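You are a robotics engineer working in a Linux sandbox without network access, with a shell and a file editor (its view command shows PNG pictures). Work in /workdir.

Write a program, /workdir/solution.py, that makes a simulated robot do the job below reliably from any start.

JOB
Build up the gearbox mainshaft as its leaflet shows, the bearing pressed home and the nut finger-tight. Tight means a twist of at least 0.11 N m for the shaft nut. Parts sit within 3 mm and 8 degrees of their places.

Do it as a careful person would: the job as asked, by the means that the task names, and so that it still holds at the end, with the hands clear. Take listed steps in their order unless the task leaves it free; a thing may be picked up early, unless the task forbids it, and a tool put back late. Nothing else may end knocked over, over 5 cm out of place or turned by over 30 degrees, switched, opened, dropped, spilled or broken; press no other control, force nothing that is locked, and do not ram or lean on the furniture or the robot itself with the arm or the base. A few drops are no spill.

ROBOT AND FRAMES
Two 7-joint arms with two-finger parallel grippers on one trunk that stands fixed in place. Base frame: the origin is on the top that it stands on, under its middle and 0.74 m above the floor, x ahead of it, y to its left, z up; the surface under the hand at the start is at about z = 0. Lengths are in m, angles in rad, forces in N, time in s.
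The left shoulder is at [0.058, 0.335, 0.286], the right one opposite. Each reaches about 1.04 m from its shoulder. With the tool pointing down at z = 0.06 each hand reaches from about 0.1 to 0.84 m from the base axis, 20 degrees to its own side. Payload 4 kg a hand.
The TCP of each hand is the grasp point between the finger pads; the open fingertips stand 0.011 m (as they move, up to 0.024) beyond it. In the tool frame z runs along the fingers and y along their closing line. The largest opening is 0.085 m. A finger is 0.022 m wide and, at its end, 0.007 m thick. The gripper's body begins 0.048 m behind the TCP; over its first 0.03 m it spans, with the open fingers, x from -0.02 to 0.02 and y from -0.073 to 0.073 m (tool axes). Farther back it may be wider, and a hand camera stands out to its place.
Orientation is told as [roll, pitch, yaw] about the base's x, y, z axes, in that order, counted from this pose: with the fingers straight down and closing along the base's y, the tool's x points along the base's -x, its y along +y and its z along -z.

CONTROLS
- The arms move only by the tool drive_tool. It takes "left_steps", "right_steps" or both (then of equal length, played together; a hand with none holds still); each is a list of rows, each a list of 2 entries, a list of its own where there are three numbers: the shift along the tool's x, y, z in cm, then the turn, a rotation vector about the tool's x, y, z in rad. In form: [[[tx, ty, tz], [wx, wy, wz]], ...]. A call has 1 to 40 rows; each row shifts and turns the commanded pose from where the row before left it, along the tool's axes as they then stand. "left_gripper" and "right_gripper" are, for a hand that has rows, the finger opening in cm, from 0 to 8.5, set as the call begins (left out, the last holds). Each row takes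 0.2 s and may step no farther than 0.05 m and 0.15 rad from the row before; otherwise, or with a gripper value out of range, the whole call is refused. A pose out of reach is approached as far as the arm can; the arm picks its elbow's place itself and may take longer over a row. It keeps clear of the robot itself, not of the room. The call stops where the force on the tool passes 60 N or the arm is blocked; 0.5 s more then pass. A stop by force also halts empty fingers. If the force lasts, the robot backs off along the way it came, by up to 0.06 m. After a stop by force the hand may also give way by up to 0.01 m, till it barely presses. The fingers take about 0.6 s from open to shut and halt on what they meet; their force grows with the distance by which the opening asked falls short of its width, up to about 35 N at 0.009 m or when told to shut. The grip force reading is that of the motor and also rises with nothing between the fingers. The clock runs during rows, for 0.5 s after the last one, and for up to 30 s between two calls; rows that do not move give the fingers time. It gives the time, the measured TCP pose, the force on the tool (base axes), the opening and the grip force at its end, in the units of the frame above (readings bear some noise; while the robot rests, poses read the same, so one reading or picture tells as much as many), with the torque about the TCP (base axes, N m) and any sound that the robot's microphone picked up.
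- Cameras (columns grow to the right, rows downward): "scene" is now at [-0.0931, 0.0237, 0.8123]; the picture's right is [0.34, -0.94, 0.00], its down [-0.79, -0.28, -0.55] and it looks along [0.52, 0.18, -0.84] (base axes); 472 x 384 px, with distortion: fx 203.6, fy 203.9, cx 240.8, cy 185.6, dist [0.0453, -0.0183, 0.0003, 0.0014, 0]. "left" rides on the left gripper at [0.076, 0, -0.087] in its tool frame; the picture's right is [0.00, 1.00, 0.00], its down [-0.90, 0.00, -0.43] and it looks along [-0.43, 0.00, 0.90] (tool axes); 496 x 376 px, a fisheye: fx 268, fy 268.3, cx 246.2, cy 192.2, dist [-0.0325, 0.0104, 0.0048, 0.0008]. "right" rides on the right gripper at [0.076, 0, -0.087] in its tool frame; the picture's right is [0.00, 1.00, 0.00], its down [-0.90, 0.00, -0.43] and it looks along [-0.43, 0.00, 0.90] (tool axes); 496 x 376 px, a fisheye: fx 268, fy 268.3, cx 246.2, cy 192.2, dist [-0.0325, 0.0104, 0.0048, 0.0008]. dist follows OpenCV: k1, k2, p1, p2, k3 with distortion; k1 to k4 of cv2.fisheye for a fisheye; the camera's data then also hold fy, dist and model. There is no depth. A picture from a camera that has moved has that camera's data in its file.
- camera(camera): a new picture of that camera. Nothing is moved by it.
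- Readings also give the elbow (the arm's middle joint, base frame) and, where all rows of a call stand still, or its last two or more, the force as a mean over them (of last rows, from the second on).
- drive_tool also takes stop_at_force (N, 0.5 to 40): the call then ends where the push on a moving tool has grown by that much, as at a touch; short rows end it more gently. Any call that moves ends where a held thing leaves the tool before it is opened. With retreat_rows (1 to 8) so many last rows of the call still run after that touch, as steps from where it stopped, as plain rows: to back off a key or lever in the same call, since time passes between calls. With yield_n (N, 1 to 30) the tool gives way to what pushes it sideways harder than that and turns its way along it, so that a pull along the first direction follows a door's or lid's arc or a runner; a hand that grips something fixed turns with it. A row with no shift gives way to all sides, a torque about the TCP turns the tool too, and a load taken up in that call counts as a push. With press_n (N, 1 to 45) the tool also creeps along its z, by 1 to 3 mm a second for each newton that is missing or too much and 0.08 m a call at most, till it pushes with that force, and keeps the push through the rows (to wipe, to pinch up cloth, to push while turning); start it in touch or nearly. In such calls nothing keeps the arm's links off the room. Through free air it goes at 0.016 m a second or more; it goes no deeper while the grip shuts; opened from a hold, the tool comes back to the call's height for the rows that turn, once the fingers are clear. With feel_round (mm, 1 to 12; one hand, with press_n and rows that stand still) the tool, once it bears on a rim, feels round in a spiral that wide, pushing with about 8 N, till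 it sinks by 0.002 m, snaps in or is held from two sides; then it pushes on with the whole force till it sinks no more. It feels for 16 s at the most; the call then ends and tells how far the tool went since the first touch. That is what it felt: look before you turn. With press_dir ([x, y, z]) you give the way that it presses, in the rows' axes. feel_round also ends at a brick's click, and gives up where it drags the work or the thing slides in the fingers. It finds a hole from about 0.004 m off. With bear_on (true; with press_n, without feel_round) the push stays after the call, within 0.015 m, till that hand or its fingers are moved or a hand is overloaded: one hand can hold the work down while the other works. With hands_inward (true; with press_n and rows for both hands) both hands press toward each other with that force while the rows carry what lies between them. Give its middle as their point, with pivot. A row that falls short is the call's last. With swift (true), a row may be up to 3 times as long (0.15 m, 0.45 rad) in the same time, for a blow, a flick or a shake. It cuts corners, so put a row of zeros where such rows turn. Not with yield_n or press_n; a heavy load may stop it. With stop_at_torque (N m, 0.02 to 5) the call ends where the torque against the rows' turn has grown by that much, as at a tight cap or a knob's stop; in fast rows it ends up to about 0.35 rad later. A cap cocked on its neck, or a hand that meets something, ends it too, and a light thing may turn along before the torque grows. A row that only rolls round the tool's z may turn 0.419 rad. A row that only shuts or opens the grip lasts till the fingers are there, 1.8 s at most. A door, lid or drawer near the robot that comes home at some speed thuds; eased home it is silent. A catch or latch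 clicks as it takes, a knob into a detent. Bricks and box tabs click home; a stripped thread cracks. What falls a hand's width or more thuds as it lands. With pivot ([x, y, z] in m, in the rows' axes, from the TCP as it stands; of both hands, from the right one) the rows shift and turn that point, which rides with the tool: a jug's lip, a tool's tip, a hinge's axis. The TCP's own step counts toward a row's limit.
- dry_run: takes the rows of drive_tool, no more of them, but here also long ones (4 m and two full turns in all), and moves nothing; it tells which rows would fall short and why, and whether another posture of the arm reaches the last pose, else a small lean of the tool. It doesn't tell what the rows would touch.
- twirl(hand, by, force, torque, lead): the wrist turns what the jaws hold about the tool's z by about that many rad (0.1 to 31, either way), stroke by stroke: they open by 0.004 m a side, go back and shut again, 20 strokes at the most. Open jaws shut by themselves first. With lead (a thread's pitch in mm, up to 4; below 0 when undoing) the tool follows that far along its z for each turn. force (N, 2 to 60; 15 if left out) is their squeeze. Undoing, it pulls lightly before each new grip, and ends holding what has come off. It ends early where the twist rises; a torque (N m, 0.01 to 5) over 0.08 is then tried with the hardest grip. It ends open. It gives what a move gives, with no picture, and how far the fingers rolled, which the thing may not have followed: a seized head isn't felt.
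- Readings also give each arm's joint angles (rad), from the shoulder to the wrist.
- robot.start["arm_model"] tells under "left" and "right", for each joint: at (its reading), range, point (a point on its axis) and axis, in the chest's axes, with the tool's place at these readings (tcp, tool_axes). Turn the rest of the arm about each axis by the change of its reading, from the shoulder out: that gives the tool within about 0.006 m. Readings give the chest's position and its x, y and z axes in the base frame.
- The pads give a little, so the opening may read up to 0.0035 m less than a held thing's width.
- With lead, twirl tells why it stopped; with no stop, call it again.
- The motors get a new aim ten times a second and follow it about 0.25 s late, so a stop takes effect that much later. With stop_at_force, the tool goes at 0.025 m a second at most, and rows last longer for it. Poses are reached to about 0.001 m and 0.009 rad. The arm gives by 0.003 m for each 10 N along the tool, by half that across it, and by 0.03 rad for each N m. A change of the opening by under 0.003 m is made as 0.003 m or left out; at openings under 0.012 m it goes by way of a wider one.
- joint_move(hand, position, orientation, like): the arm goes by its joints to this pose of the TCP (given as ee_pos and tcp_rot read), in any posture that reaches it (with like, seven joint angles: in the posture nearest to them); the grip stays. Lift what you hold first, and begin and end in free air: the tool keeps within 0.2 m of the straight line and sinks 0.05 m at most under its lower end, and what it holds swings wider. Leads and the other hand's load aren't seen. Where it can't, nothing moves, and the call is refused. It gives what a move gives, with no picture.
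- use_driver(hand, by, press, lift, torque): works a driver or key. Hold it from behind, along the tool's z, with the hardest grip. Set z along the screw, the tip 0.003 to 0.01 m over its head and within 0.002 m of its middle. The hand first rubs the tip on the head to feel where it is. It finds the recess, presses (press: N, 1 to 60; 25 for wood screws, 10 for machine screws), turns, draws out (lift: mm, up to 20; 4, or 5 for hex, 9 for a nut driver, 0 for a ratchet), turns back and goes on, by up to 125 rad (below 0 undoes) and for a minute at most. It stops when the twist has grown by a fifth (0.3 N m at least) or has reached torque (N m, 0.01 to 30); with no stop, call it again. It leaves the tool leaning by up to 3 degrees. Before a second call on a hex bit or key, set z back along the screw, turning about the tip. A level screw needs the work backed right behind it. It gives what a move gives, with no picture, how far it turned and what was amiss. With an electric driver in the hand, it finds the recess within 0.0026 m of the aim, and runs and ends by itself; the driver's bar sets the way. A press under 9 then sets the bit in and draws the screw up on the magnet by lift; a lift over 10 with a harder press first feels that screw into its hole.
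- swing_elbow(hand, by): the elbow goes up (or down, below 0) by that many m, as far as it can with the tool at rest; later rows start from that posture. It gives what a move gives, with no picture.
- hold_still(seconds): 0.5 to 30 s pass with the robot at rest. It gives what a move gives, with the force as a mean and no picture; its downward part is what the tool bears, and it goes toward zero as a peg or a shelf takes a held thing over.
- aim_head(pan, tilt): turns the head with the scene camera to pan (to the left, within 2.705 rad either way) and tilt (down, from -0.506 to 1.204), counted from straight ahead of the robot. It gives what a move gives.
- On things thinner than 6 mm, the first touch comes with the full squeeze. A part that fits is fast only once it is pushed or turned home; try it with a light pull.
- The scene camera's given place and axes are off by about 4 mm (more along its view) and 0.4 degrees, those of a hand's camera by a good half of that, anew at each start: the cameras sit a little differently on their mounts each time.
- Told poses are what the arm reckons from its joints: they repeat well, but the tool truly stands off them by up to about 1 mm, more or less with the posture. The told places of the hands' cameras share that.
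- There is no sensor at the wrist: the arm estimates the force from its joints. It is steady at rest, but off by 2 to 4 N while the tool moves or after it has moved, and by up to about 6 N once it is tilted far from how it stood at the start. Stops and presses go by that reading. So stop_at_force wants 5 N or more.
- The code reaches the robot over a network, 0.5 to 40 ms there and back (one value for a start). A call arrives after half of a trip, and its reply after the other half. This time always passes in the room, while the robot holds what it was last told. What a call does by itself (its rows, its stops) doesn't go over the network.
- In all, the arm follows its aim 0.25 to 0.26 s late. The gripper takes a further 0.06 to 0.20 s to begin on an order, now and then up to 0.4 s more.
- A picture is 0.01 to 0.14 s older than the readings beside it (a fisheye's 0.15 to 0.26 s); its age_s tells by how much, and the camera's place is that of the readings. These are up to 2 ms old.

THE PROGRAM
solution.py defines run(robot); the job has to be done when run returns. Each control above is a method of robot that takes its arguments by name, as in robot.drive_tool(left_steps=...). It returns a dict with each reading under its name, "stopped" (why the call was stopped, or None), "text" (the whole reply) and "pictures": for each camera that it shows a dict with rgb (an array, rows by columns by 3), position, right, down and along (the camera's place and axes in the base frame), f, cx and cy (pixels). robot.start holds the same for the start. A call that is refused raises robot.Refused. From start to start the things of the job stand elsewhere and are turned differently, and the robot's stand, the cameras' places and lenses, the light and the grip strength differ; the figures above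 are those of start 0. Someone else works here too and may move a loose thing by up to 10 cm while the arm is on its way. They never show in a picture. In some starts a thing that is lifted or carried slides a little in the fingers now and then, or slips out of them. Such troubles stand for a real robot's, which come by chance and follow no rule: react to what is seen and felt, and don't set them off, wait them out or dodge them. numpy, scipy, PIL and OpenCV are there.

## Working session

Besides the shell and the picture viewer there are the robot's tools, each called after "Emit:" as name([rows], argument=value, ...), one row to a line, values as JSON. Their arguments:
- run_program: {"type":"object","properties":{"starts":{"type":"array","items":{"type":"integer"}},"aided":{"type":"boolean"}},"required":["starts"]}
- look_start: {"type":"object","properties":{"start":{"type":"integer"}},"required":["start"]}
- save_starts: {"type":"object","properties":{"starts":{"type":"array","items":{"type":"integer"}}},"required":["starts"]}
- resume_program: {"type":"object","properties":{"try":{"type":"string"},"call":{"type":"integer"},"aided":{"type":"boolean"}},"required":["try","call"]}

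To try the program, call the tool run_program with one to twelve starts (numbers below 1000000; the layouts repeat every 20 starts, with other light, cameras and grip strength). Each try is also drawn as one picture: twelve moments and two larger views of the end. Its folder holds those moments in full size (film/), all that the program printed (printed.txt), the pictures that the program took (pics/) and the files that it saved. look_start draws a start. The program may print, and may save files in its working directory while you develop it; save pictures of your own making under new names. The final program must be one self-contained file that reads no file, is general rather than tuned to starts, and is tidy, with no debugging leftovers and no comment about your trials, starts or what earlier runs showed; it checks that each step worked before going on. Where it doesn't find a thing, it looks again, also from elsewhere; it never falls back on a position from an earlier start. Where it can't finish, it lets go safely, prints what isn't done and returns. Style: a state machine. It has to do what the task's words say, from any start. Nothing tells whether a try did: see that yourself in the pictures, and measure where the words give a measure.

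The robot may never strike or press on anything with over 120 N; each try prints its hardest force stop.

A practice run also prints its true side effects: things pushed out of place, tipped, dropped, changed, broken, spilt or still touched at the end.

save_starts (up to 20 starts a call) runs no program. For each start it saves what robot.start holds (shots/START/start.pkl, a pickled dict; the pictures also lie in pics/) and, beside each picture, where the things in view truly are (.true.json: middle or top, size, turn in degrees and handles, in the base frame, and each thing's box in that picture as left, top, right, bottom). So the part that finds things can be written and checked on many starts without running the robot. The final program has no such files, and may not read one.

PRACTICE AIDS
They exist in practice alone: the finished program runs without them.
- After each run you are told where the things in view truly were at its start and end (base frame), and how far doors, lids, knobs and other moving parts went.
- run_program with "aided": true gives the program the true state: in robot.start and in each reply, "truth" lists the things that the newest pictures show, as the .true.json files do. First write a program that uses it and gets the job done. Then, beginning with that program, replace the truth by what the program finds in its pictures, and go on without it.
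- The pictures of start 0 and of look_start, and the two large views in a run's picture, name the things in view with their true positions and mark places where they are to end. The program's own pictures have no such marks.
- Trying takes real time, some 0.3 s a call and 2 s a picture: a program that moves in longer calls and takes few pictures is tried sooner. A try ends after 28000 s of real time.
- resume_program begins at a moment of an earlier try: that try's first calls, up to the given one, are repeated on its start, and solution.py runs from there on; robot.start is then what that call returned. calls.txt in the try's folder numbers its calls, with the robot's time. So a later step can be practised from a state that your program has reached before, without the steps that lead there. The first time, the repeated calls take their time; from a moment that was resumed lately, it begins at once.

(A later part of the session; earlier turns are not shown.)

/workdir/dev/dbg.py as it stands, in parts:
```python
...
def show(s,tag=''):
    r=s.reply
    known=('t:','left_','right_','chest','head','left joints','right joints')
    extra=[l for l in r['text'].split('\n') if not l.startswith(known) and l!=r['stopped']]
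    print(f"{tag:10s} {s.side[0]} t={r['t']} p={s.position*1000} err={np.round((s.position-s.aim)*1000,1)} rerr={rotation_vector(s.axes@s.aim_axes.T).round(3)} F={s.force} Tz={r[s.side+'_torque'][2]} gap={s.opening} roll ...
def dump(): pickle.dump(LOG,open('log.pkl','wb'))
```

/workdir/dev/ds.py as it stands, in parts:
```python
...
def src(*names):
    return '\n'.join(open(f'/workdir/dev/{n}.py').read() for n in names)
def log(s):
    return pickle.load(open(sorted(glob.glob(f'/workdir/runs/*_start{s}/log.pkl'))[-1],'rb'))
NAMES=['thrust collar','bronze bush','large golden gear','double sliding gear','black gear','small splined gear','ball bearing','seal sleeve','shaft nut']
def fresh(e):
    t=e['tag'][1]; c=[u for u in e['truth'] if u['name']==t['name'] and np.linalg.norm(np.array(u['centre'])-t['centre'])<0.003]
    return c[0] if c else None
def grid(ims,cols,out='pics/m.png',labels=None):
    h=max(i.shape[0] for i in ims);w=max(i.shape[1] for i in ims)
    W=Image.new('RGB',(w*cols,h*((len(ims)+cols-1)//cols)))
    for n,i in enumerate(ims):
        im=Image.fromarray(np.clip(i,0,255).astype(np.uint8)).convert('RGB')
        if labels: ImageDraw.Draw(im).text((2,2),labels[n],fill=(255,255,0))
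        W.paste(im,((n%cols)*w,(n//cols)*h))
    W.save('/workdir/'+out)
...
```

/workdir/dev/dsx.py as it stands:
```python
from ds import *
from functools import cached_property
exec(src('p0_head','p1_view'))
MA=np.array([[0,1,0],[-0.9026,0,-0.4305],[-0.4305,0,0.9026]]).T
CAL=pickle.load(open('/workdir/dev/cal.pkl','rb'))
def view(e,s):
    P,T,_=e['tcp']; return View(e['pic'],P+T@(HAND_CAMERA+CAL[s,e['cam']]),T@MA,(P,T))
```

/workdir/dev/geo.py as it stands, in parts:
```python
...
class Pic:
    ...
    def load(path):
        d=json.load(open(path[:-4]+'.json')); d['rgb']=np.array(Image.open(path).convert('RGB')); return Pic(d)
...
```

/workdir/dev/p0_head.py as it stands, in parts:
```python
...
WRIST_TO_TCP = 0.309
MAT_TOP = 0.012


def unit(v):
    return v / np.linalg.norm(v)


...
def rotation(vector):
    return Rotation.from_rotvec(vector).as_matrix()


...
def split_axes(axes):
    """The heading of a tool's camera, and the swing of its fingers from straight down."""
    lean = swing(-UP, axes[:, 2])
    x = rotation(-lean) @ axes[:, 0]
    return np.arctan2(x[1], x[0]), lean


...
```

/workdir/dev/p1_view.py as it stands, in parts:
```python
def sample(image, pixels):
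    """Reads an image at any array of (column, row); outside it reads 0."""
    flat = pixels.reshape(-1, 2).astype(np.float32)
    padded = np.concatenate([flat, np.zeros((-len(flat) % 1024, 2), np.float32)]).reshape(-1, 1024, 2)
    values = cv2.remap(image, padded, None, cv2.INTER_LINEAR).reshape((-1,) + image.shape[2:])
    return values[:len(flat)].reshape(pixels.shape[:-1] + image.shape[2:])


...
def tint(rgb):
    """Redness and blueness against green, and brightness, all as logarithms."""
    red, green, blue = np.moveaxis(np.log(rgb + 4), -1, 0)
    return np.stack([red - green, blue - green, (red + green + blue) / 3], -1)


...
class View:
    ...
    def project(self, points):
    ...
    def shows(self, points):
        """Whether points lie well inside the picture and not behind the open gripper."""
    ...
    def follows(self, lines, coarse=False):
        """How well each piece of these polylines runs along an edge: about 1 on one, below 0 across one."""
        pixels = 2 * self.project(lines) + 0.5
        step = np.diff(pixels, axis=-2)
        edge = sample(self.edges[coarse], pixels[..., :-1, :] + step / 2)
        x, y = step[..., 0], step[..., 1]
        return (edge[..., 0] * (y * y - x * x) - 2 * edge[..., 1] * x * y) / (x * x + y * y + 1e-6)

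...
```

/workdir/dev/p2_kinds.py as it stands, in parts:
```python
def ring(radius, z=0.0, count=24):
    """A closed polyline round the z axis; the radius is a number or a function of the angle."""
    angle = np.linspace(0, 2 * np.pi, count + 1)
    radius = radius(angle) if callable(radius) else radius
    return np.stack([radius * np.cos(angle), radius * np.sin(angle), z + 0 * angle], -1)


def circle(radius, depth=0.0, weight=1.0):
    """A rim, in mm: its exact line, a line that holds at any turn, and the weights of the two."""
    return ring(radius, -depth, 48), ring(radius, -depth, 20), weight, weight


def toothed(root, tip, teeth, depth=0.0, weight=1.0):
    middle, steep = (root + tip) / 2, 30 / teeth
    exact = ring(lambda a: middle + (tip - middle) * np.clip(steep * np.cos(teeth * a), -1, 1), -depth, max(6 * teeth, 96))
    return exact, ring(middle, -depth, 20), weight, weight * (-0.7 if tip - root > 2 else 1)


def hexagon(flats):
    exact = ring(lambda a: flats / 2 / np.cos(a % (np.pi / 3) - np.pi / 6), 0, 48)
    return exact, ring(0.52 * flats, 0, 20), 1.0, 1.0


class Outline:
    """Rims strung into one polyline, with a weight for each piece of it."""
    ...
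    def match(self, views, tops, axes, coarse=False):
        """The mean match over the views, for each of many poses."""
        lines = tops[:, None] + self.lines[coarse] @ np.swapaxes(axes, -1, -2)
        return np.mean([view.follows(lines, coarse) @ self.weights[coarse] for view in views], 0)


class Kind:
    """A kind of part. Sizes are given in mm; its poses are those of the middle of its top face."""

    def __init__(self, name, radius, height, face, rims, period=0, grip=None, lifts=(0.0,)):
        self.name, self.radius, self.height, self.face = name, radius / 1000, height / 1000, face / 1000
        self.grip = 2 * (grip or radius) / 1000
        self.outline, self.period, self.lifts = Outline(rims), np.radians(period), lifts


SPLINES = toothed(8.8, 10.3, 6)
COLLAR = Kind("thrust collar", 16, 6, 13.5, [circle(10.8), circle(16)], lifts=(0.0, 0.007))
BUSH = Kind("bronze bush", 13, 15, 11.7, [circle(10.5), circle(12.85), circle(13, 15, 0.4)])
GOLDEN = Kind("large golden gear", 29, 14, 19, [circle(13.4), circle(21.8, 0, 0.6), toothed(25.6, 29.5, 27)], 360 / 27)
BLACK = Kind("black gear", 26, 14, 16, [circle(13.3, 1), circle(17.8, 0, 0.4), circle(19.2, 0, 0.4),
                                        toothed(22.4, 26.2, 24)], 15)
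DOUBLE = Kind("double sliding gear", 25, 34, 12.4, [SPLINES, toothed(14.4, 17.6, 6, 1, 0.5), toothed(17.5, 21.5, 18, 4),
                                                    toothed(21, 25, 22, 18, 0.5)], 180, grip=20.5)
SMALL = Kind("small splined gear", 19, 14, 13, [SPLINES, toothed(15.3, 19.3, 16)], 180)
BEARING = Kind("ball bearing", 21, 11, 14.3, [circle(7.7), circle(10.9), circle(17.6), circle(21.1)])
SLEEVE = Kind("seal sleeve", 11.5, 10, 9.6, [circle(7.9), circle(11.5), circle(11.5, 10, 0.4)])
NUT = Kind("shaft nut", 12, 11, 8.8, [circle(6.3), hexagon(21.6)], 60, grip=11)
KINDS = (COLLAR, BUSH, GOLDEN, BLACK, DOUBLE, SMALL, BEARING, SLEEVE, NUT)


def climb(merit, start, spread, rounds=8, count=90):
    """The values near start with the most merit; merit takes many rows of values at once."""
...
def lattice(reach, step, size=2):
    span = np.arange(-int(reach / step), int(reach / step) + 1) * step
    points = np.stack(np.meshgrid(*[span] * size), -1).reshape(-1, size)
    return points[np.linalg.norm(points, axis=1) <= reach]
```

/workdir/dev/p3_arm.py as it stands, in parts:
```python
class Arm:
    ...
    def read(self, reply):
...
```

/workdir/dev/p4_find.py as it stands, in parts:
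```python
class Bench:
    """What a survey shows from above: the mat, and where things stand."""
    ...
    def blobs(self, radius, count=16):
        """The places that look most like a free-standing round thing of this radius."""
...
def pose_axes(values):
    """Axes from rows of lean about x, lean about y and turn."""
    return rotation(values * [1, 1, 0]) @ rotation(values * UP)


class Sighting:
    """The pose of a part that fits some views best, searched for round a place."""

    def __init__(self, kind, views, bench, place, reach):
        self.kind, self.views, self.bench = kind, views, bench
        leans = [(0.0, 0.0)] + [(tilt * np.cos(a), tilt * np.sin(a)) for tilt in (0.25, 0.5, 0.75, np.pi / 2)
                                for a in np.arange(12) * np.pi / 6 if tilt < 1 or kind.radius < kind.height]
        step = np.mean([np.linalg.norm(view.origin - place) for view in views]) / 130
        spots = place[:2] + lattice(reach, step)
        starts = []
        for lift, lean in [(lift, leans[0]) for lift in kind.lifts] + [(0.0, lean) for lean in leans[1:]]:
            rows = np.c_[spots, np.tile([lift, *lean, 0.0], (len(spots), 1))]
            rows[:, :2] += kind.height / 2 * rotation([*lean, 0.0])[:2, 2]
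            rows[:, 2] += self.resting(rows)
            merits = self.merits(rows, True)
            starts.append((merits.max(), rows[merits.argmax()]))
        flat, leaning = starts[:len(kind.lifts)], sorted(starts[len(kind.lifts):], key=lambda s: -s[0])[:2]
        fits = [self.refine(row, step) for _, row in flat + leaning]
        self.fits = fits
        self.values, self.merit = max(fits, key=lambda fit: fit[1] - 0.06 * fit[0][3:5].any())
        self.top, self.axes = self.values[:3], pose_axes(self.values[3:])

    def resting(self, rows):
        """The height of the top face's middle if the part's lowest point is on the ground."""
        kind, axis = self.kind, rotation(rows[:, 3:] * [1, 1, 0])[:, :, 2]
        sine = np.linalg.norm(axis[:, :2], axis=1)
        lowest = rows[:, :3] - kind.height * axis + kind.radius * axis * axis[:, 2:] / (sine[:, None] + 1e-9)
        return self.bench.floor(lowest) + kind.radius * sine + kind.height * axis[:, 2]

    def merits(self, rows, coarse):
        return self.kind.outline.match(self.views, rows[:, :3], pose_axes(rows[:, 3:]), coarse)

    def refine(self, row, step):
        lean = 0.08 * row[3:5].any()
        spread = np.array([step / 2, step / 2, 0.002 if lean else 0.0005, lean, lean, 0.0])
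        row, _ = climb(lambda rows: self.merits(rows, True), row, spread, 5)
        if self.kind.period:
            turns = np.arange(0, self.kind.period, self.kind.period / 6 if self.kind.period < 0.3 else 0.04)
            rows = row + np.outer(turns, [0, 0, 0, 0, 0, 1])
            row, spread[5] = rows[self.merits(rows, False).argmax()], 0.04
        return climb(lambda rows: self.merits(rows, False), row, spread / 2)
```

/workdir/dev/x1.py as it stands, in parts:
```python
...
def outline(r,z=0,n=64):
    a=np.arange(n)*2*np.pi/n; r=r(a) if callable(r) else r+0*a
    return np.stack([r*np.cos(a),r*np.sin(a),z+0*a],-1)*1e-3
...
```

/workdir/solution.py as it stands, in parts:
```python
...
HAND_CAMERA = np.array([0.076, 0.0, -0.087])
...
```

```bash
cd /workdir/dev; cat > z6.py <<'E'
from dsx import *
exec(src('p2_kinds','p4_find'))
import time,sys
from multiprocessing import Pool
cv2.setNumThreads(1)
def job(s):
    L=log(s); E=[e for e in L if e['tag']=='survey']; V=[view(e,s) for e in E]; B=Bench(V); out=[]
    pk=B.blobs(0.013,40)
    for i,e in enumerate(L):
        if e['tag'][0]!='hover': continue
        t=fresh(e)
        if not t: continue
        idx=[i]+([i+1] if L[min(i+1,len(L)-1)]['tag'][0]=='top' else [])
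        W=[view(L[j],s) for j in idx]
        c=np.array(t['centre']); P=[(c+np.r_[np.random.default_rng(i).normal(size=2)*0.002,0],t)]
        for p in pk:
            if 0.03<np.linalg.norm(p-c)<0.085 and all(v.shows(p) for v in W) and not any(u['name'] in NAMES and np.linalg.norm(np.array(u['centre'])[:2]-p[:2])<0.025 for u in e['truth']): P.append((p,None))
        for p,tt in P:
            for k in KINDS:
                if tt is None and k.radius>0.017: continue
                if tt and abs(k.radius-[q.radius for q in KINDS if q.name==tt['name']][0])>0.0085: continue
                S=Sighting(k,W,B,p,0.008)
                out.append(dict(s=s,idx=idx,kind=k.name,p=p,values=S.values,fits=S.fits,merit=S.merit,c=S.top-k.height/2*S.axes[:,2],t=tt))
    return out
if __name__=='__main__':
    t0=time.time()
    with Pool(2) as P: R=P.map(job,range(40,60))
    pickle.dump(R,open('close.pkl','wb')); print(time.time()-t0)
E
export OMP_NUM_THREADS=1 OPENBLAS_NUM_THREADS=1; python3 z6.py
cat > z7.py <<'E'
from ds import *
R=sum(pickle.load(open('close.pkl','rb')),[])
for n in NAMES:
    O=[o for o in R if o['kind']==n]; G=[o for o in O if o['t'] and o['t']['name']==n]; Bd=sorted([o for o in O if not(o['t'] and o['t']['name']==n)],key=lambda o:-o['merit'])
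    er=np.array([(o['c']-o['t']['centre'])*1e3 for o in G])
    print(n,len(G),np.percentile([o['merit'] for o in G],[0,10,50]).round(2),'bad',[(o['t'] and o['t']['name'][-7:],round(float(o['merit']),2)) for o in Bd[:4]],'err',np.median(np.abs(er),0).round(1))
    for o,e in zip(G,er):
        tl=np.degrees(np.linalg.norm(o['values'][3:5]))
        if np.abs(e).max()>2.8 or abs(tl-o['t']['tilt'])>4: print('    ',o['s'],o['idx'],e.round(1),round(tl),o['t']['tilt'],[round(float(f[1]),2) for f in o['fits']])
E
python3 z7.py
```

```text
108.68102693557739
thrust collar 80 [0.74 0.88 1.04] bad [(None, 1.5), (None, 1.4), (None, 1.33), (None, 1.18)] err [0.4 0.3 0.5]
     40 [16, 17] [ 0.2 -3.4 -1.9] 0 0 [0.84, 1.01, 1.02, 1.02]
     40 [19, 20] [ 0.8 -4.9 -2.8] 0 0 [1.04, 0.46, 1.06, 1.07]
     43 [20, 21] [ 0.6  0.1 -1.8] 4 0 [1.0, 0.54, 1.06, 1.06]
bronze bush 40 [0.72 0.77 0.88] bad [(None, 1.43), (None, 1.4), (None, 1.38), (None, 1.36)] err [0.4 0.6 0.9]
     41 [24] [-4.9 -2.3 -3.7] 0 0 [0.72, 0.58, 0.76]
     47 [24] [-2.4 -3.7 -6.7] 89 90 [0.32, 0.77, 0.39]
     53 [22] [ 0.3 -0.6 -2.8] 0 0 [0.92, 0.97, 0.96]
     57 [29, 30] [-6.6 -7.6  4.7] 91 0 [0.7, 0.8, 0.75]
large golden gear 20 [0.48 0.56 0.63] bad [('ck gear', 0.56), ('ng gear', 0.52), ('ck gear', 0.51), ('ck gear', 0.5)] err [0.5 0.6 1.3]
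     51 [16, 17] [ 0.8 -1.1 -3.3] 0 11 [0.56, 0.57, 0.56]
     52 [30, 31] [-0.9  0.1 -1. ] 10 17 [0.36, 0.48, 0.48]
double sliding gear 19 [0.29 0.49 0.58] bad [('ed gear', 0.7), ('ck gear', 0.39), ('ck gear', 0.33), ('bearing', 0.33)] err [0.5 0.5 0.9]
     40 [26] [-0.8 -3.5 -1.4] 0 0 [0.59, 0.15, 0.15]
     41 [19] [2.9 1.3 7.1] 36 14 [0.13, 0.26, 0.29]
black gear 20 [0.67 0.71 0.87] bad [('en gear', 0.64), ('en gear', 0.62), ('en gear', 0.6), ('en gear', 0.6)] err [0.4 0.2 0.6]
small splined gear 19 [0.75 0.93 1.11] bad [('aft nut', 1.31), (' sleeve', 0.75), ('bearing', 0.61), ('ck gear', 0.59)] err [0.5 0.4 0.4]
     40 [27] [-2.5 -3.5 -2.5] 0 0 [1.04, 0.98, 0.98]
ball bearing 19 [0.69 0.74 0.94] bad [('ze bush', 0.79), ('en gear', 0.69), ('ed gear', 0.69), ('ed gear', 0.6)] err [0.4 0.3 0.7]
seal sleeve 20 [0.63 0.74 0.92] bad [(None, 1.26), (None, 1.14), (None, 1.09), (None, 1.05)] err [0.5 0.6 0.7]
     50 [32] [-3.9 -0.1 -2.1] 0 0 [0.93, 0.94, 0.68]
     51 [24] [ 1.7  2.  -3.5] 14 0 [0.8, 0.9, 0.9]
shaft nut 20 [0.8  0.9  1.03] bad [(None, 1.51), (None, 1.41), (None, 1.36), (None, 1.21)] err [0.6 0.4 1.2]
     43 [44] [-3.1  2.2  7.5] 3 0 [0.89, 1.01, 1.0]
     45 [29] [-6.  -4.4  8.6] 39 0 [0.86, 1.48, 0.93]
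```

```bash
cd /workdir/dev; cat > z8.py <<'E'
from dsx import *
R=pickle.load(open('close.pkl','rb'))
L=log(40)
for o in R[0]:
    if o['t'] and o['t']['name']==o['kind']:
        e=L[o['idx'][0]]; P,T,_=e['tcp']; er=(o['c']-o['t']['centre'])*1e3
        print(e['cam'],P.round(2),round(np.degrees(split_axes(T)[0])),er.round(1),(er@T).round(1),'told cam - mount',((np.array(e['pic']['position'])-P-T@HAND_CAMERA)*1e3).round(1))
c=np.array([[8.95,50.5,0.6],[8.95,50.6,9.6],[8.95,42.5,9.6],[-10.15,42.5,9.6],[-10.15,42.25,-18.4]])*1e-3
E=[e for e in L if e['cam']=='left']; v=view(E[0],40); im=np.mean([e['pic']['rgb'] for e in E[:6]],0); im=cv2.resize(np.clip(im*1.6,0,255),None,fx=4,fy=4,interpolation=cv2.INTER_CUBIC)
for sg in(1,-1):
    for p in v.project(v.tool[0]+(c*[1,sg,1])@v.tool[1].T): cv2.circle(im,(int(p[0]*4+1.5),int(p[1]*4+1.5)),2,(255,0,0),-1)
grid([im[880:1300,400:1600]],1)
E
python3 z8.py
```

```text
left [0.46 0.48 0.07] 90 [ 0.2 -3.4 -1.9] [-3.4  0.2  1.9] told cam - mount [-0.2  0.9  0.2]
left [0.38 0.47 0.07] 60 [ 0.8 -4.9 -2.8] [-3.8  3.2  2.8] told cam - mount [-0.4  0.6 -0.1]
left [0.52 0.43 0.07] 150 [-1.6 -2.6 -2.3] [ 0.1 -3.1  2.3] told cam - mount [-0.   1.3  0.3]
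left [0.37 0.4  0.08] 90 [-0.5 -2.6 -2. ] [-2.6 -0.5  2. ] told cam - mount [-0.6  1.   0.3]
left [0.25 0.32 0.09] 60 [-0.8 -3.5 -1.4] [-2.9  1.   2.3] told cam - mount [-0.5  0.9  0.2]
left [0.45 0.23 0.08] -30 [-2.5 -3.5 -2.5] [-0.4  4.3  2.5] told cam - mount [-0.2  1.4  0.1]
right [0.22 0.22 0.07] 120 [0.6 0.  0.7] [-0.3  0.5 -0.7] told cam - mount [-0.2 -0.6  0.6]
right [0.27 0.22 0.07] 180 [-0.8  0.3 -0.1] [0.8 0.3 0.1] told cam - mount [ 0.  -0.3  1. ]
right [0.45 0.16 0.07] -30 [-0.6 -0.6 -1.4] [-0.2  0.8  1.4] told cam - mount [-0.5  0.2  0.6]
right [0.25 0.15 0.07] 90 [ 0.8  0.1 -0.8] [0.1 0.8 0.8] told cam - mount [-0.6 -0.4  0.8]
right [0.38 0.06 0.08] 150 [ 0.6 -0.8  0. ] [-0.9 -0.4 -0. ] told cam - mount [-0.3 -0.5  0.3]
right [0.46 0.01 0.07] 60 [ 0.2  0.3 -0.1] [ 0.4 -0.   0.1] told cam - mount [-0.8 -0.2  0.5]
right [ 0.38 -0.07  0.06] 150 [ 0.1  0.1 -1. ] [-0.1  0.1  1. ] told cam - mount [-0.4 -0.7  0.5]
```

View /workdir/pics/m.png

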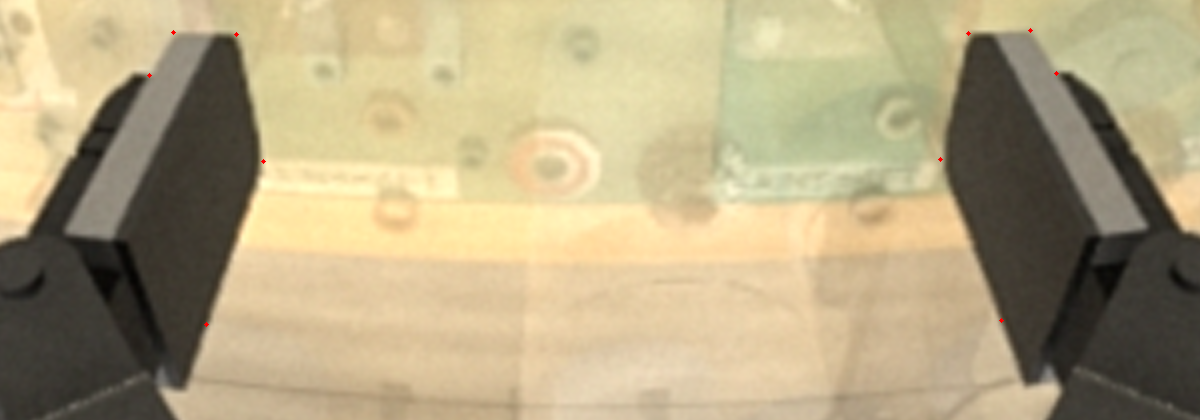

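```bash
cd /workdir/dev; cat > z8.py <<'E'
from dsx import *
R=pickle.load(open('close.pkl','rb'))
for out in R:
    s=out[0]['s']; L=log(s); D={'left':[],'right':[]}
    for o in out:
        if o['t'] and o['t']['name']==o['kind'] and len(o['idx'])==2 and not o['t']['tilt']: D[L[o['idx'][0]]['cam']].append((o['c']-o['t']['centre'])*1e3)
    print(s,*[(np.median(d,0).round(1),np.median(np.abs(d-np.median(d,0)),0).round(1)) for d in D.values() if d])
E
python3 z8.py | sed 's/array//g'
```

```text
40 (([ 0.5, -4.1, -2.3]), ([0.3, 0.7, 0.5])) (([0.6, 0. , 0. ]), ([0. , 0.1, 0.7]))
41 (([0.2, 0. , 0.1]), ([0. , 0. , 0.6])) (([-0.5, -0.4,  0.5]), ([0.2, 0.2, 0.5]))
42 (([ 0.2, -0. , -0.4]), ([0.3, 0.1, 0.7])) (([-0.1,  0.8, -0. ]), ([0. , 0.1, 0.3]))
43 (([-0.1,  0.2,  0.1]), ([0.2, 0.2, 0.3])) (([ 0.4,  0.3, -0.9]), ([0.2, 0.2, 0.9]))
44 (([ 0.2, -0.9, -0.1]), ([0.4, 0.5, 0.1])) (([-0.4,  0.6,  0.5]), ([0.2, 0.3, 0.2]))
45 (([-0.1,  0.2,  0.7]), ([0.3, 0.4, 0.1]))
46 (([-0.1,  0. ,  0.7]), ([0. , 0.4, 0.2])) (([-0.1,  0. ,  0.4]), ([0.2, 0.3, 0.6]))
47 (([0.5, 0.2, 0.6]), ([0.4, 0. , 0.9])) (([-0.3,  0.1,  0.6]), ([0.3, 0.2, 0.4]))
48 (([ 0.3,  0.5, -1.1]), ([0.2, 0.1, 0.9])) (([-0.2, -0. ,  1.6]), ([0., 0., 0.]))
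49 (([-0.1, -0.2,  0.5]), ([0.9, 0.2, 0.3])) (([-0.6, -0.3,  0.5]), ([0., 0., 0.]))
50 (([0.7, 0.3, 0.8]), ([0.2, 0.8, 0.7]))
51 (([0.7, 0.5, 0.4]), ([0.1, 0.1, 1.1])) (([-0.2,  1.4,  0.2]), ([0.3, 0.1, 0.3]))
52 (([-0.1,  0.1, -0.1]), ([0.4, 0.2, 0.5]))
53 (([-0. ,  0.1, -0.3]), ([0.5, 0.2, 0.1])) (([-0. , -0.1, -0.1]), ([0.1, 0.5, 0.3]))
54 (([-0.9,  0. ,  0.5]), ([0., 0., 0.])) (([ 0.3, -0.4,  0.5]), ([0.4, 0.3, 0.5]))
55 (([ 0.1, -0.1, -1.1]), ([0.2, 0.1, 0.2]))
56 (([ 0.4, -0.2, -0.2]), ([0.3, 0.6, 0.7])) (([ 0.4, -0.6,  0.3]), ([0.1, 0.1, 0.4]))
57 (([ 0.1,  0.4, -0.5]), ([0.5, 0.1, 1. ])) (([ 0.4, -1. ,  1.1]), ([0.6, 0.1, 2. ]))
58 (([ 0. , -0. ,  0.2]), ([0.1, 0.2, 0.7])) (([0.5, 0.2, 1. ]), ([0., 0., 0.]))
59 (([-0. ,  0.3,  0.2]), ([0.1, 0.1, 0.6])) (([0.4, 0.2, 0.3]), ([0.4, 0.3, 0.1]))
```

```bash
cd /workdir/dev; python3 - <<'E'
s=open('p1_view.py').read()
s=s.replace("return (edge[..., 0] * (y * y - x * x) - 2 * edge[..., 1] * x * y) / (x * x + y * y + 1e-6)","return np.tanh((edge[..., 0] * (y * y - x * x) - 2 * edge[..., 1] * x * y) / (x * x + y * y + 1e-6))")
s=s.replace("about 1 on one, below 0 across one","near 1 on one, below 0 across one")
open('p1_view.py','w').write(s)
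s=open('p4_find.py').read()
a=s.index('class Sighting')
s=s[:a]+'''class Sighting:
    """The pose of a part that fits some views best, searched for round a place."""

    def __init__(self, kind, views, bench, place, reach):
        self.kind, self.views, self.bench = kind, views, bench
        step = np.mean([np.linalg.norm(view.origin - place) for view in views]) / 130
        spots = place[:2] + lattice(reach, step)
        tilts = (0.25, 0.5, 0.75) + (np.pi / 2,) * (kind.radius < 1.2 * kind.height)
        flat = [self.scan(spots, lift, np.zeros(3)) for lift in {0.0, kind.perch}]
        leaning = [self.scan(spots, 0.0, tilt * direction) for tilt in tilts for direction in ring(1.0, count=12)[1:]]
        fits = [self.refine(row, step) for _, row in flat + sorted(leaning, key=lambda start: -start[0])[:3]]
        self.fits = [(row, merit, self.features(row)) for row, merit in fits]
        self.merit, self.values = max(((merit - self.doubt(row), row) for row, merit in fits), key=lambda fit: fit[0])
        self.top, self.axes = self.values[:3], pose_axes(self.values[3:])

    def gaps(self, tops, axes):
        """How far a part's lowest point is above the ground, and whether it lies across the mat's edge."""
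        rim = tops[:, None] + ring(self.kind.base - 0.002, -self.kind.height, 12) @ np.swapaxes(axes, -1, -2)
        floor = self.bench.floor(rim)
        return (rim[..., 2] - floor).min(1) - 0.002 * np.hypot(*axes[:, :2, 2].T), np.ptp(floor, axis=1) > 0

    def merits(self, rows, coarse=False):
        tops, axes = rows[:, :3], pose_axes(rows[:, 3:])
        gap, across = self.gaps(tops, axes)
        unrest = np.maximum(np.maximum(-gap, gap - self.kind.perch) - 0.0015, 0.0)
        leaning = rows[:, 3:5].any(1) * np.where(across, 0.01, 0.06)
        return self.kind.outline.match(self.views, tops, axes, coarse) - 12 * unrest - leaning

    def scan(self, spots, lift, lean):
        rows = np.c_[spots + self.kind.height / 2 * rotation(lean)[:2, 2], np.tile([0.0, *lean], (len(spots), 1))]
        rows[:, 2] = lift - self.gaps(rows[:, :3], pose_axes(rows[:, 3:]))[0]
        merits = self.merits(rows, True)
        return merits.max(), rows[merits.argmax()]

    def refine(self, row, step):
        lean = 0.08 * row[3:5].any()
        spread = np.array([step / 2, step / 2, 0.002, lean, lean, 0.0])
        row, _ = climb(lambda rows: self.merits(rows, True), row, spread, 5)
        if self.kind.period:
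            turns = np.arange(0, self.kind.period, self.kind.period / 6 if self.kind.period < 0.3 else 0.04)
            rows = row + np.outer(turns, [0, 0, 0, 0, 0, 1])
            row, spread[5] = rows[self.merits(rows).argmax()], 0.04
        return climb(self.merits, row, spread / 2)

    def features(self, row):
        kind, axes = self.kind, pose_axes(row[3:])
        face = row[:3] + ring(kind.face) @ axes.T
        halo = row[:3] + np.array([ring(kind.base + 0.004, z) for z in (0, -kind.height)]) @ axes.T
        bore = row[:3] + ring(0.003) @ axes.T
        out = []
        for view in self.views:
            under = sample(view.ground, view.project(face)).mean(0)
            colour = tint(sample(view.rgb, view.project(face)).mean(0)) - [0, 0, under[2]]
            hole = tint(sample(view.rgb, view.project(bore)).mean(0)) - [0, 0, under[2]]
            out.append([under[0], sample(view.ground, view.project(halo))[..., 0].max(0).mean(), *colour, *hole])
        return np.mean(out, 0)

    def doubt(self, row):
        f = self.features(row)
        return 0.3 * f[0] + 0.2 * (1 - f[1]) + 1.5 * max(np.linalg.norm(f[2:4] - self.kind.colour) - 0.13, 0)


'''
open('p4_find.py','w').write(s)
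s=open('p2_kinds.py').read()
a=s.index('class Kind'); b=s.index('KINDS =')
s=s[:a]+'''class Kind:
    """A kind of part. Sizes are given in mm; its poses are those of the middle of its top face."""

    def __init__(self, name, radius, height, face, colour, rims, period=0, grip=None, perch=0):
        self.name, self.radius, self.height, self.face = name, radius / 1000, height / 1000, face / 1000
        self.grip, self.perch, self.base = 2 * (grip or radius) / 1000, perch / 1000, radius / 1000
        self.outline, self.period, self.colour = Outline(rims), np.radians(period), colour


STEEL, BRONZE, RED = (0.0, -0.11), (0.13, -0.42), (0.68, -0.1)
SPLINES = toothed(8.8, 10.3, 6)
COLLAR = Kind("thrust collar", 16, 6, 13.5, STEEL, [circle(10.8), circle(16)], perch=7)
BUSH = Kind("bronze bush", 13, 15, 11.7, BRONZE, [circle(10.5), circle(12.85), circle(13, 15, 0.4)])
GOLDEN = Kind("large golden gear", 29, 14, 19, BRONZE,
              [circle(13.4), circle(21.8, 0, 0.6), toothed(25.6, 29.5, 27)], 360 / 27)
BLACK = Kind("black gear", 26, 14, 16, STEEL,
             [circle(13.3, 1), circle(17.8, 0, 0.4), circle(19.2, 0, 0.4), toothed(22.4, 26.2, 24)], 15)
DOUBLE = Kind("double sliding gear", 25, 34, 12.4, STEEL,
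              [SPLINES, toothed(14.4, 17.6, 6, 1, 0.5), toothed(17.5, 21.5, 18, 4), toothed(21, 25, 22, 18, 0.5)],
              180, grip=20.5)
SMALL = Kind("small splined gear", 19, 14, 13, STEEL, [SPLINES, toothed(15.3, 19.3, 16)], 180)
BEARING = Kind("ball bearing", 21, 11, 14.3, RED, [circle(7.7), circle(10.9), circle(17.6), circle(21.1)])
SLEEVE = Kind("seal sleeve", 11.5, 10, 9.6, STEEL, [circle(7.9), circle(11.5), circle(11.5, 10, 0.4)])
NUT = Kind("shaft nut", 12, 11, 8.8, STEEL, [circle(6.3), hexagon(21.6)], 60, grip=11)
'''+s[b:]
open('p2_kinds.py','w').write(s)
E
export OMP_NUM_THREADS=1 OPENBLAS_NUM_THREADS=1; python3 z6.py; sed -i 's/np.abs(e).max()>2.8/(np.abs(e).max()>2.8 and o["s"]!=40)/' z7.py; python3 z7.py
```

```text
248.0370650291443
thrust collar 80 [0.57 0.63 0.72] bad [(None, 0.67), (None, 0.6), (None, 0.58), (None, 0.53)] err [0.4 0.4 0.5]
bronze bush 40 [0.33 0.41 0.58] bad [(None, 0.44), (None, 0.37), (None, 0.37), (None, 0.34)] err [0.4 0.7 1.3]
large golden gear 20 [0.35 0.39 0.48] bad [('ck gear', 0.14), ('ck gear', 0.1), ('ck gear', 0.09), ('bearing', 0.07)] err [0.4 0.4 1.3]
     51 [16, 17] [ 0.8 -1.2 -3.7] 0 11 [0.42, 0.39, 0.37, 0.36]
double sliding gear 19 [0.08 0.21 0.41] bad [('ed gear', 0.47), ('ck gear', 0.16), ('ck gear', 0.16), ('ck gear', 0.16)] err [0.5 0.6 0.9]
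     41 [19] [4.3 6.  3.7] 14 14 [0.11, 0.23, 0.2, 0.1]
     43 [16] [1.5 3.3 4.1] 18 15 [0.12, 0.35, 0.15, 0.15]
     45 [16, 17] [-1.9 -0.3  8.7] 47 26 [0.08, 0.12, 0.12, 0.09]
black gear 20 [0.48 0.49 0.61] bad [('en gear', 0.29), ('en gear', 0.24), ('bearing', 0.24), ('bearing', 0.19)] err [0.5 0.4 0.5]
small splined gear 19 [0.58 0.65 0.76] bad [('aft nut', 0.65), (' collar', 0.36), (' collar', 0.36), (' collar', 0.36)] err [0.6 0.3 0.5]
ball bearing 19 [0.26 0.43 0.61] bad [(' collar', -0.38), (' collar', -0.38), (' collar', -0.39), (' collar', -0.41)] err [0.4 0.3 0.7]
     48 [16, 17] [ 0.   0.9 -3.1] 0 32 [0.45, 0.59, 0.59, 0.59]
     59 [16, 17] [ 0.3 -1.  -6.5] 0 23 [0.35, 0.49, 0.49, 0.49]
seal sleeve 20 [0.23 0.49 0.64] bad [(None, 0.56), (None, 0.56), ('aft nut', 0.55), (None, 0.54)] err [0.4 0.6 0.7]
     50 [32] [-3.   0.  -1.7] 0 0 [0.64, 0.56, 0.57, 0.44]
     56 [42] [-0.3 -0.7 -0.5] 5 0 [0.63, 0.55, 0.64, 0.55]
     57 [33] [0.4 0.7 0.9] 49 44 [0.25, 0.52, 0.29, 0.29]
shaft nut 20 [0.19 0.48 0.67] bad [(None, 0.69), (None, 0.67), (None, 0.66), (None, 0.66)] err [0.6 0.4 1.5]
     43 [44] [-0.9  1.   3.4] 0 0 [0.62, 0.58, 0.58, 0.58]
     45 [29] [-5.8 -4.7  8.7] 38 0 [0.64, 0.82, 0.58, 0.58]
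     48 [36, 37] [-0.6  0.4 -2.8] 0 0 [0.65, 0.59, 0.59, 0.59]
```

```bash
cd /workdir/dev; cat > zv.py <<'E'
from dsx import *
exec(src('p2_kinds','p4_find'))
KN={k.name:k for k in KINDS}
def draw(v,k,values,half=0.04,n=260,c=None):
    top=values[:3]; uv=v.project(top if c is None else c); r=half/np.linalg.norm(top-v.origin)*268; z=n/2/r
    M=np.array([[z,0,n/2-z*uv[0]],[0,z,n/2-z*uv[1]]]); im=cv2.warpAffine(v.rgb,M,(n,n),flags=cv2.INTER_CUBIC)
    im=np.clip(im*min(2,150/im.mean()),0,255).astype(np.uint8)
    if k:
        for p in v.project(top+k.outline.lines[0]@pose_axes(values[3:]).T)[::2]:
            q=(M@np.r_[p,1]).round().astype(int); cv2.circle(im,(int(q[0]),int(q[1])),0,(255,0,255),-1)
    return im
E
cat > z9.py <<'E'
from zv import *
R=sum(pickle.load(open('close.pkl','rb')),[])
sel=[]
for n,m in(('shaft nut',5),('seal sleeve',3),('thrust collar',2),('bronze bush',1),('small splined gear',1)):
    sel+=sorted([o for o in R if o['kind']==n and not(o['t'] and o['t']['name']==n)],key=lambda o:-o['merit'])[:m]
for n,m in(('shaft nut',2),('seal sleeve',1),('bronze bush',2),('ball bearing',2),('double sliding gear',5)):
    sel+=sorted([o for o in R if o['kind']==n and (o['t'] and o['t']['name']==n)],key=lambda o:o['merit'])[:m]
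ims=[draw(view(log(o['s'])[o['idx'][0]],o['s']),KN[o['kind']],o['values'],0.035) for o in sel]
grid(ims,6,labels=[f"{o['s']} {o['idx']} {o['kind'][-9:]} {o['merit']:.2f} {o['t'] and o['t']['name'][-8:]}" for o in sel])
for n in NAMES:
    F=[max(o['fits'],key=lambda f:f[1])[2] for o in R if o['kind']==n and o['t'] and o['t']['name']==n]
    print(n[-8:],*np.percentile(F,[0,50,100],axis=0).T.round(2))
E
python3 z9.py
```

```text
t collar [0. 0. 0.] [0.8 1.  1. ] [-0.04 -0.01  0.09] [-0.11 -0.04  0.  ] [0.17 0.52 1.12] [-0.4  -0.25  0.07] [-0.26 -0.16 -0.03] [-0.36 -0.09  0.89]
nze bush [0.   0.   0.18] [0.58 1.   1.  ] [0.05 0.16 0.27] [-0.72 -0.56 -0.36] [-0.45  0.18  0.71] [-0.32 -0.11  0.27] [-1.15 -0.31 -0.05] [-1.85 -0.82 -0.14]
den gear [0.   0.   0.22] [0.86 1.   1.  ] [0.07 0.17 0.29] [-0.5  -0.41 -0.21] [-0.93 -0.44  0.36] [-0.36 -0.22  0.17] [-0.41 -0.2  -0.12] [-1.25 -0.5  -0.05]
ing gear [0.   0.   0.34] [0.85 1.   1.  ] [-0.04  0.04  0.11] [-0.24 -0.13 -0.06] [-0.91 -0.16  0.52] [-0.55 -0.25  0.36] [-0.66 -0.35 -0.12] [-2.85 -1.51 -0.5 ]
ack gear [0. 0. 0.] [0.73 1.   1.  ] [-0.03  0.02  0.09] [-0.15 -0.07 -0.02] [-1.28 -0.17  0.43] [-0.39 -0.22  0.21] [-0.38 -0.19 -0.11] [-1.46 -0.6  -0.3 ]
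ned gear [0. 0. 0.] [0.76 1.   1.  ] [-0.05 -0.01  0.03] [-0.1  -0.04 -0.02] [0.08 0.45 0.6 ] [-0.43 -0.24  0.18] [-0.38 -0.18 -0.1 ] [-1.25 -0.71 -0.52]
 bearing [0. 0. 0.] [0.8 1.  1. ] [0.67 0.82 1.06] [-0.17 -0.11 -0.03] [-0.61 -0.14  0.03] [-0.49 -0.17  0.28] [-0.59 -0.24 -0.13] [-1.64 -1.05 -0.56]
l sleeve [0. 0. 0.] [0.51 1.   1.  ] [-0.13  0.03  0.2 ] [-0.35 -0.11 -0.03] [-2.01 -0.37  0.35] [-0.33 -0.21  0.26] [-0.52 -0.19 -0.11] [-2.67 -0.85 -0.59]
haft nut [0.   0.   0.86] [0.59 1.   1.  ] [-0.14  0.08  0.15] [-0.34 -0.25 -0.1 ] [-0.42  0.16  0.73] [-0.41 -0.27  0.27] [-0.7  -0.24 -0.1 ] [-2.  -1.   0.2]
```

View /workdir/pics/m.png

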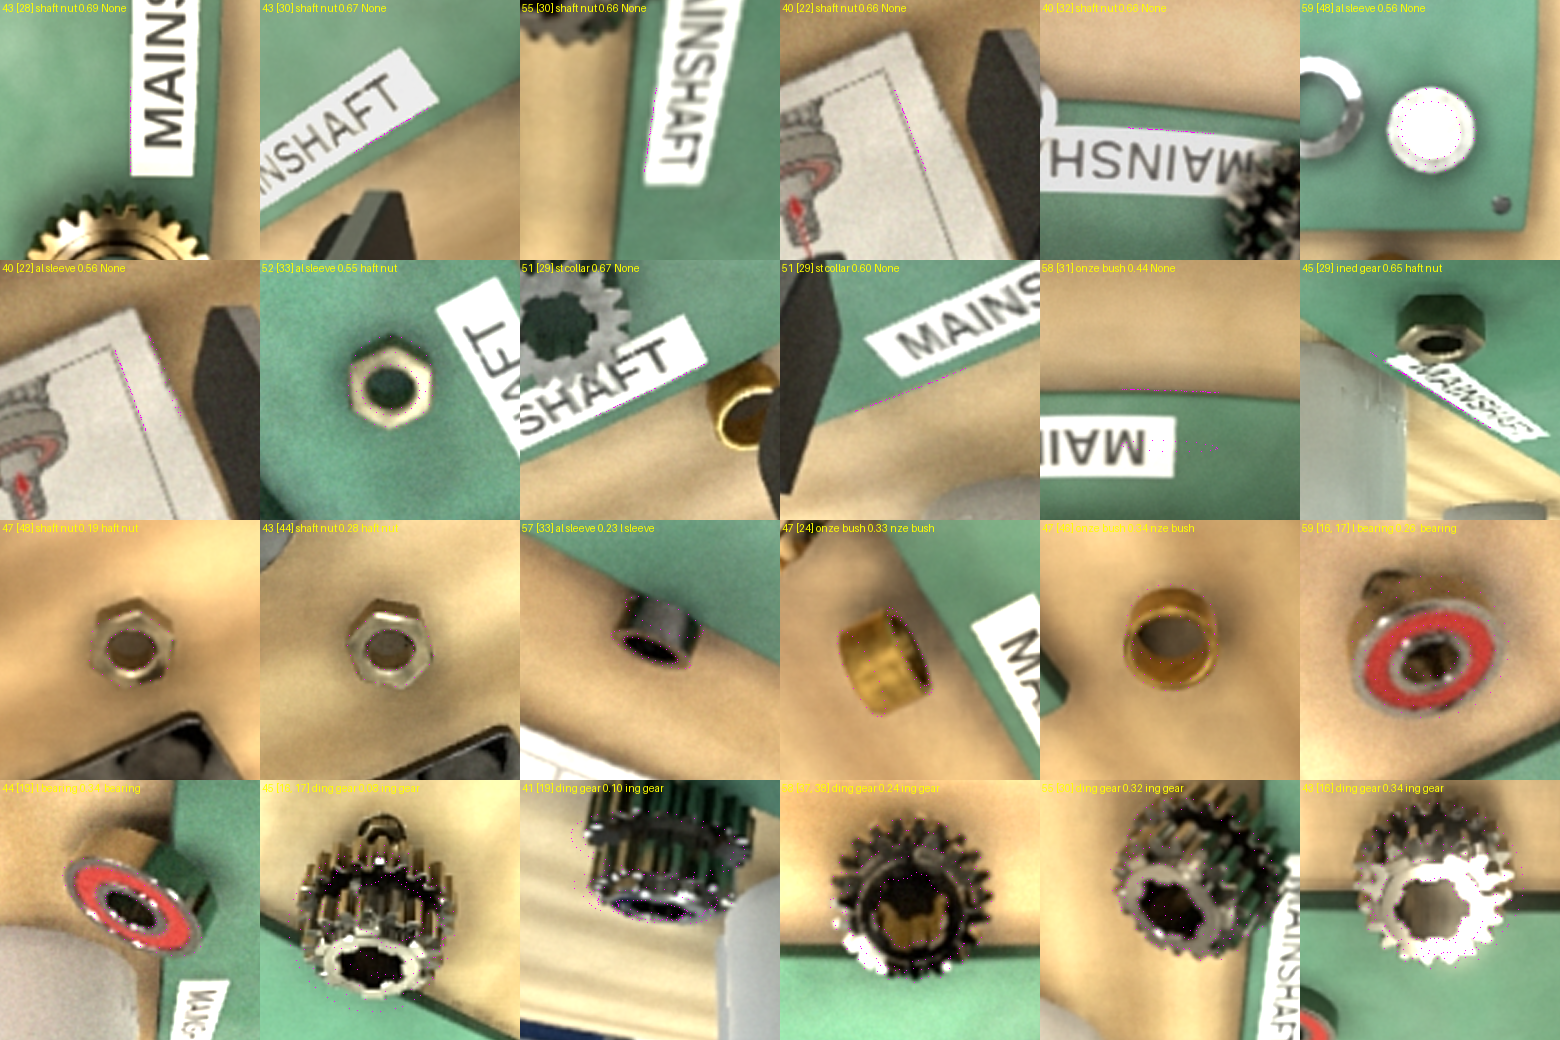

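```bash
cd /workdir/dev; python3 - <<'E'
s=open('p4_find.py').read()
a=s.index('class Sighting')
s=s[:a]+'''class Sighting:
    """The pose of a part that fits some views best, searched for round a place."""

    def __init__(self, kind, views, bench, place, reach):
        self.kind, self.views, self.bench = kind, views, bench
        self.step = np.mean([np.linalg.norm(view.origin - place) for view in views]) / 130
        self.spots = place[:2] + lattice(reach, self.step)
        starts = [self.scan([np.zeros(3)], 1, lift) for lift in {0.0, kind.perch}]
        starts.append(self.scan(np.vstack([ring(tilt, count=12)[1:] for tilt in (0.22, 0.44, 0.7)]), 3))
        if kind.radius < 1.2 * kind.height:
            starts.append(self.scan(ring(np.pi / 2, count=24)[1:], 2))
        fits = [self.refine(row) for row in np.vstack(starts)]
        self.fits = [(row, merit, self.doubt(row)) for row, merit in fits]
        self.merit, values = max(((merit - self.doubt(row), row) for row, merit in fits), key=lambda fit: fit[0])
        self.values = values
        self.top, self.axes, self.tilt = values[:3], pose_axes(values[3:]), np.linalg.norm(values[3:5])
        self.centre = self.top - kind.height / 2 * self.axes[:, 2]

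    def gaps(self, tops, axes):
        """How far a part's lowest point is above the ground, and whether it lies across the mat's edge."""
        rim = tops[:, None] + ring(self.kind.radius - 0.002, -self.kind.height, 12) @ np.swapaxes(axes, -1, -2)
        floor = self.bench.floor(rim)
        return (rim[..., 2] - floor).min(1) - 0.002 * np.hypot(*axes[:, :2, 2].T), np.ptp(floor, axis=1) > 0

    def merits(self, rows, coarse=False):
        tops, axes = rows[:, :3], pose_axes(rows[:, 3:])
        gap, across = self.gaps(tops, axes)
        unrest = 12 * np.maximum(np.maximum(-gap, gap - self.kind.perch) - 0.0015, 0.0)
        if axes[0, 2, 2] < LYING:
            return self.kind.match_lying(self.views, tops, axes, coarse) - unrest - 0.3 * np.abs(axes[:, 2, 2])
        facing = np.mean([axes[:, :, 2] @ unit(view.origin - tops[0]) for view in self.views], 0)
        leaning = rows[:, 3:5].any(1) * np.where(across, 0.01, 0.06) + 2 * np.maximum(0.45 - facing, 0.0)
        return self.kind.outline.match(self.views, tops, axes, coarse) - unrest - leaning

    def scan(self, leans, count, lift=0.0):
        """The best few poses at rest on the spots, one for each lean."""
        best = []
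        for lean in leans:
            rows = np.tile([0.0, 0.0, 0.0, *lean], (len(self.spots), 1))
            rows[:, :2] = self.spots + self.kind.height / 2 * rotation(lean)[:2, 2]
            rows[:, 2] = lift - self.gaps(rows[:, :3], pose_axes(rows[:, 3:]))[0]
            merits = self.merits(rows, True)
            best.append((merits.max(), rows[merits.argmax()]))
        return [row for _, row in sorted(best, key=lambda start: -start[0])[:count]]

    def refine(self, row):
        lean = 0.08 * row[3:5].any()
        spread = np.array([self.step / 2, self.step / 2, 0.002, lean, lean, 0.0])
        row, _ = climb(lambda rows: self.merits(rows, True), row, spread, 5)
        if self.kind.period:
            turns = np.arange(0, self.kind.period, min(self.kind.period / 6, 0.04))
            rows = row + np.outer(turns, [0, 0, 0, 0, 0, 1])
            row, spread[5] = rows[self.merits(rows).argmax()], 0.04
        return climb(self.merits, row, spread / 2)

    def doubt(self, row):
        """What speaks against a pose besides its edges: the colour, a crowded rim, a bright bore."""
        kind, axes = self.kind, pose_axes(row[3:])

        def seen(layer, radius, depth=0.0):
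            points = row[:3] + ring(radius, -depth) @ axes.T
            return np.array([sample(getattr(view, layer), view.project(points)) for view in self.views])

        lying = axes[2, 2] < LYING
        skin = (0.5 * kind.radius, kind.height / 2) if lying else (kind.face,)
        colour = tint(seen("rgb", *skin).mean(1)).mean(0)[:2]
        doubt = 1.5 * max(np.linalg.norm(colour - kind.colour) - 0.13 - 0.2 * np.linalg.norm(kind.colour), 0.0)
        halo = np.maximum(*[seen("ground", kind.radius + 0.004, depth) for depth in (0.0, kind.height)])
        doubt += 0.25 * (1 - halo[..., 0].mean())
        if lying:
            return doubt + 0.5 * seen("ground", *skin)[..., 0].mean()
        glow = np.mean(tint(seen("rgb", 0.003).mean(1))[:, 2] - halo[..., 2].mean(1))
        return doubt + 0.5 * max(glow + 0.2, 0.0) * (not kind.perch)


'''
open('p4_find.py','w').write(s)
s=open('p2_kinds.py').read()
s=s.replace("self.grip, self.perch, self.base = 2 * (grip or radius) / 1000, perch / 1000, radius / 1000","self.grip, self.perch = 2 * (grip or radius) / 1000, perch / 1000")
s=s.replace("""np.radians(period), colour
""",'''np.radians(period), colour
        self.ends = Outline([circle(grip or radius)]), Outline([circle(radius, height)])

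    def match_lying(self, views, tops, axes, coarse):
        """The match of a part on its side: both of its ends and both of its flanks have to show."""
        axis, along = axes[:, :, 2], np.linspace(0, self.height, 6)[:, None]
        sides = [np.cross(axis, tops - view.origin) for view in views]
        sides = [self.radius * side / np.linalg.norm(side, axis=1, keepdims=True) for side in sides]
        flanks = [np.mean([view.follows((tops + sign * side)[:, None] - along * axis[:, None], coarse).mean(1)
                           for view, side in zip(views, sides)], 0) for sign in (-1, 1)]
        scores = np.array(flanks + [end.match(views, tops, axes, coarse) for end in self.ends])
        return (scores.mean(0) + scores.min(0)) / 2
''')
s=s.replace("(0.0, -0.11), (0.13, -0.42), (0.68, -0.1)","(0.02, -0.14), (0.15, -0.48), (0.8, -0.1)")
open('p2_kinds.py','w').write(s)
s=open('p0_head.py').read()
s=s.replace("MAT_TOP = 0.012\n","MAT_TOP = 0.012\nLYING = 0.35\n")
open('p0_head.py','w').write(s)
E
export OMP_NUM_THREADS=1 OPENBLAS_NUM_THREADS=1; python3 z6.py;  python3 z7.py
```

```text
328.1857659816742
thrust collar 80 [0.57 0.63 0.72] bad [(' sleeve', 0.46), (None, 0.45), (None, 0.44), (None, 0.44)] err [0.4 0.4 0.5]
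bronze bush 40 [0.33 0.56 0.63] bad [(' sleeve', 0.4), (' sleeve', 0.4), (' sleeve', 0.37), (' sleeve', 0.36)] err [0.4 0.7 1.3]
     47 [24] [-1.5 -2.5 -3. ] 91 90 [0.24, 0.24, 0.25, 0.24, 0.44, 0.45]
large golden gear 20 [0.36 0.4  0.48] bad [('ck gear', 0.2), ('ck gear', 0.18), ('bearing', 0.18), ('bearing', 0.18)] err [0.4 0.4 1.3]
     51 [16, 17] [ 0.8 -1.2 -3.7] 0 11 [0.42, 0.39, 0.37, 0.37]
double sliding gear 19 [0.1  0.25 0.4 ] bad [('ed gear', 0.26), ('ck gear', 0.18), ('ck gear', 0.17), ('ck gear', 0.16)] err [0.6 0.6 1. ]
     41 [19] [1.9 2.8 2.4] 88 14 [0.11, 0.12, 0.1, 0.1, 0.21, 0.21]
     43 [16] [1.4 3.4 3.9] 17 15 [0.12, 0.37, 0.15, 0.34, 0.19, 0.18]
     45 [16, 17] [-2.6 -5.7  6.9] 13 26 [0.08, 0.12, 0.11, 0.1, 0.16, 0.15]
     50 [19, 20] [ 3.3  0.4 -1.4] 0 13 [0.29, 0.12, 0.11, 0.12, 0.14, 0.11]
black gear 20 [0.47 0.48 0.61] bad [('en gear', 0.32), ('en gear', 0.31), ('bearing', 0.26), ('bearing', 0.24)] err [0.5 0.3 0.6]
small splined gear 19 [0.58 0.64 0.76] bad [(' collar', 0.36), (' collar', 0.36), (' collar', 0.33), (' collar', 0.33)] err [0.6 0.3 0.5]
ball bearing 19 [0.48 0.54 0.68] bad [('ze bush', -0.29), ('ze bush', -0.29), ('ze bush', -0.3), ('ze bush', -0.31)] err [0.5 0.3 0.7]
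seal sleeve 20 [0.32 0.48 0.64] bad [('aft nut', 0.55), ('aft nut', 0.53), ('aft nut', 0.53), ('aft nut', 0.52)] err [0.4 0.7 0.7]
     50 [32] [-3.   0.  -1.7] 0 0 [0.64, 0.51, 0.55, 0.51, 0.37, 0.38]
     56 [42] [-0.3 -0.7 -0.6] 5 0 [0.63, 0.64, 0.64, 0.55, 0.36, 0.36]
     57 [33] [ 1.1  0.9 -1.5] 90 44 [0.25, 0.29, 0.28, 0.34, 0.32, 0.32]
shaft nut 20 [0.5 0.6 0.7] bad [(' sleeve', 0.55), (' sleeve', 0.52), (' sleeve', 0.52), (' sleeve', 0.5)] err [0.6 0.4 1.2]
     43 [44] [-0.9  1.   3.4] 0 0 [0.62, 0.58, 0.58, 0.57, 0.26, 0.28]
     48 [36, 37] [-0.6  0.4 -2.8] 0 0 [0.65, 0.59, 0.59, 0.59, 0.17, 0.16]
```

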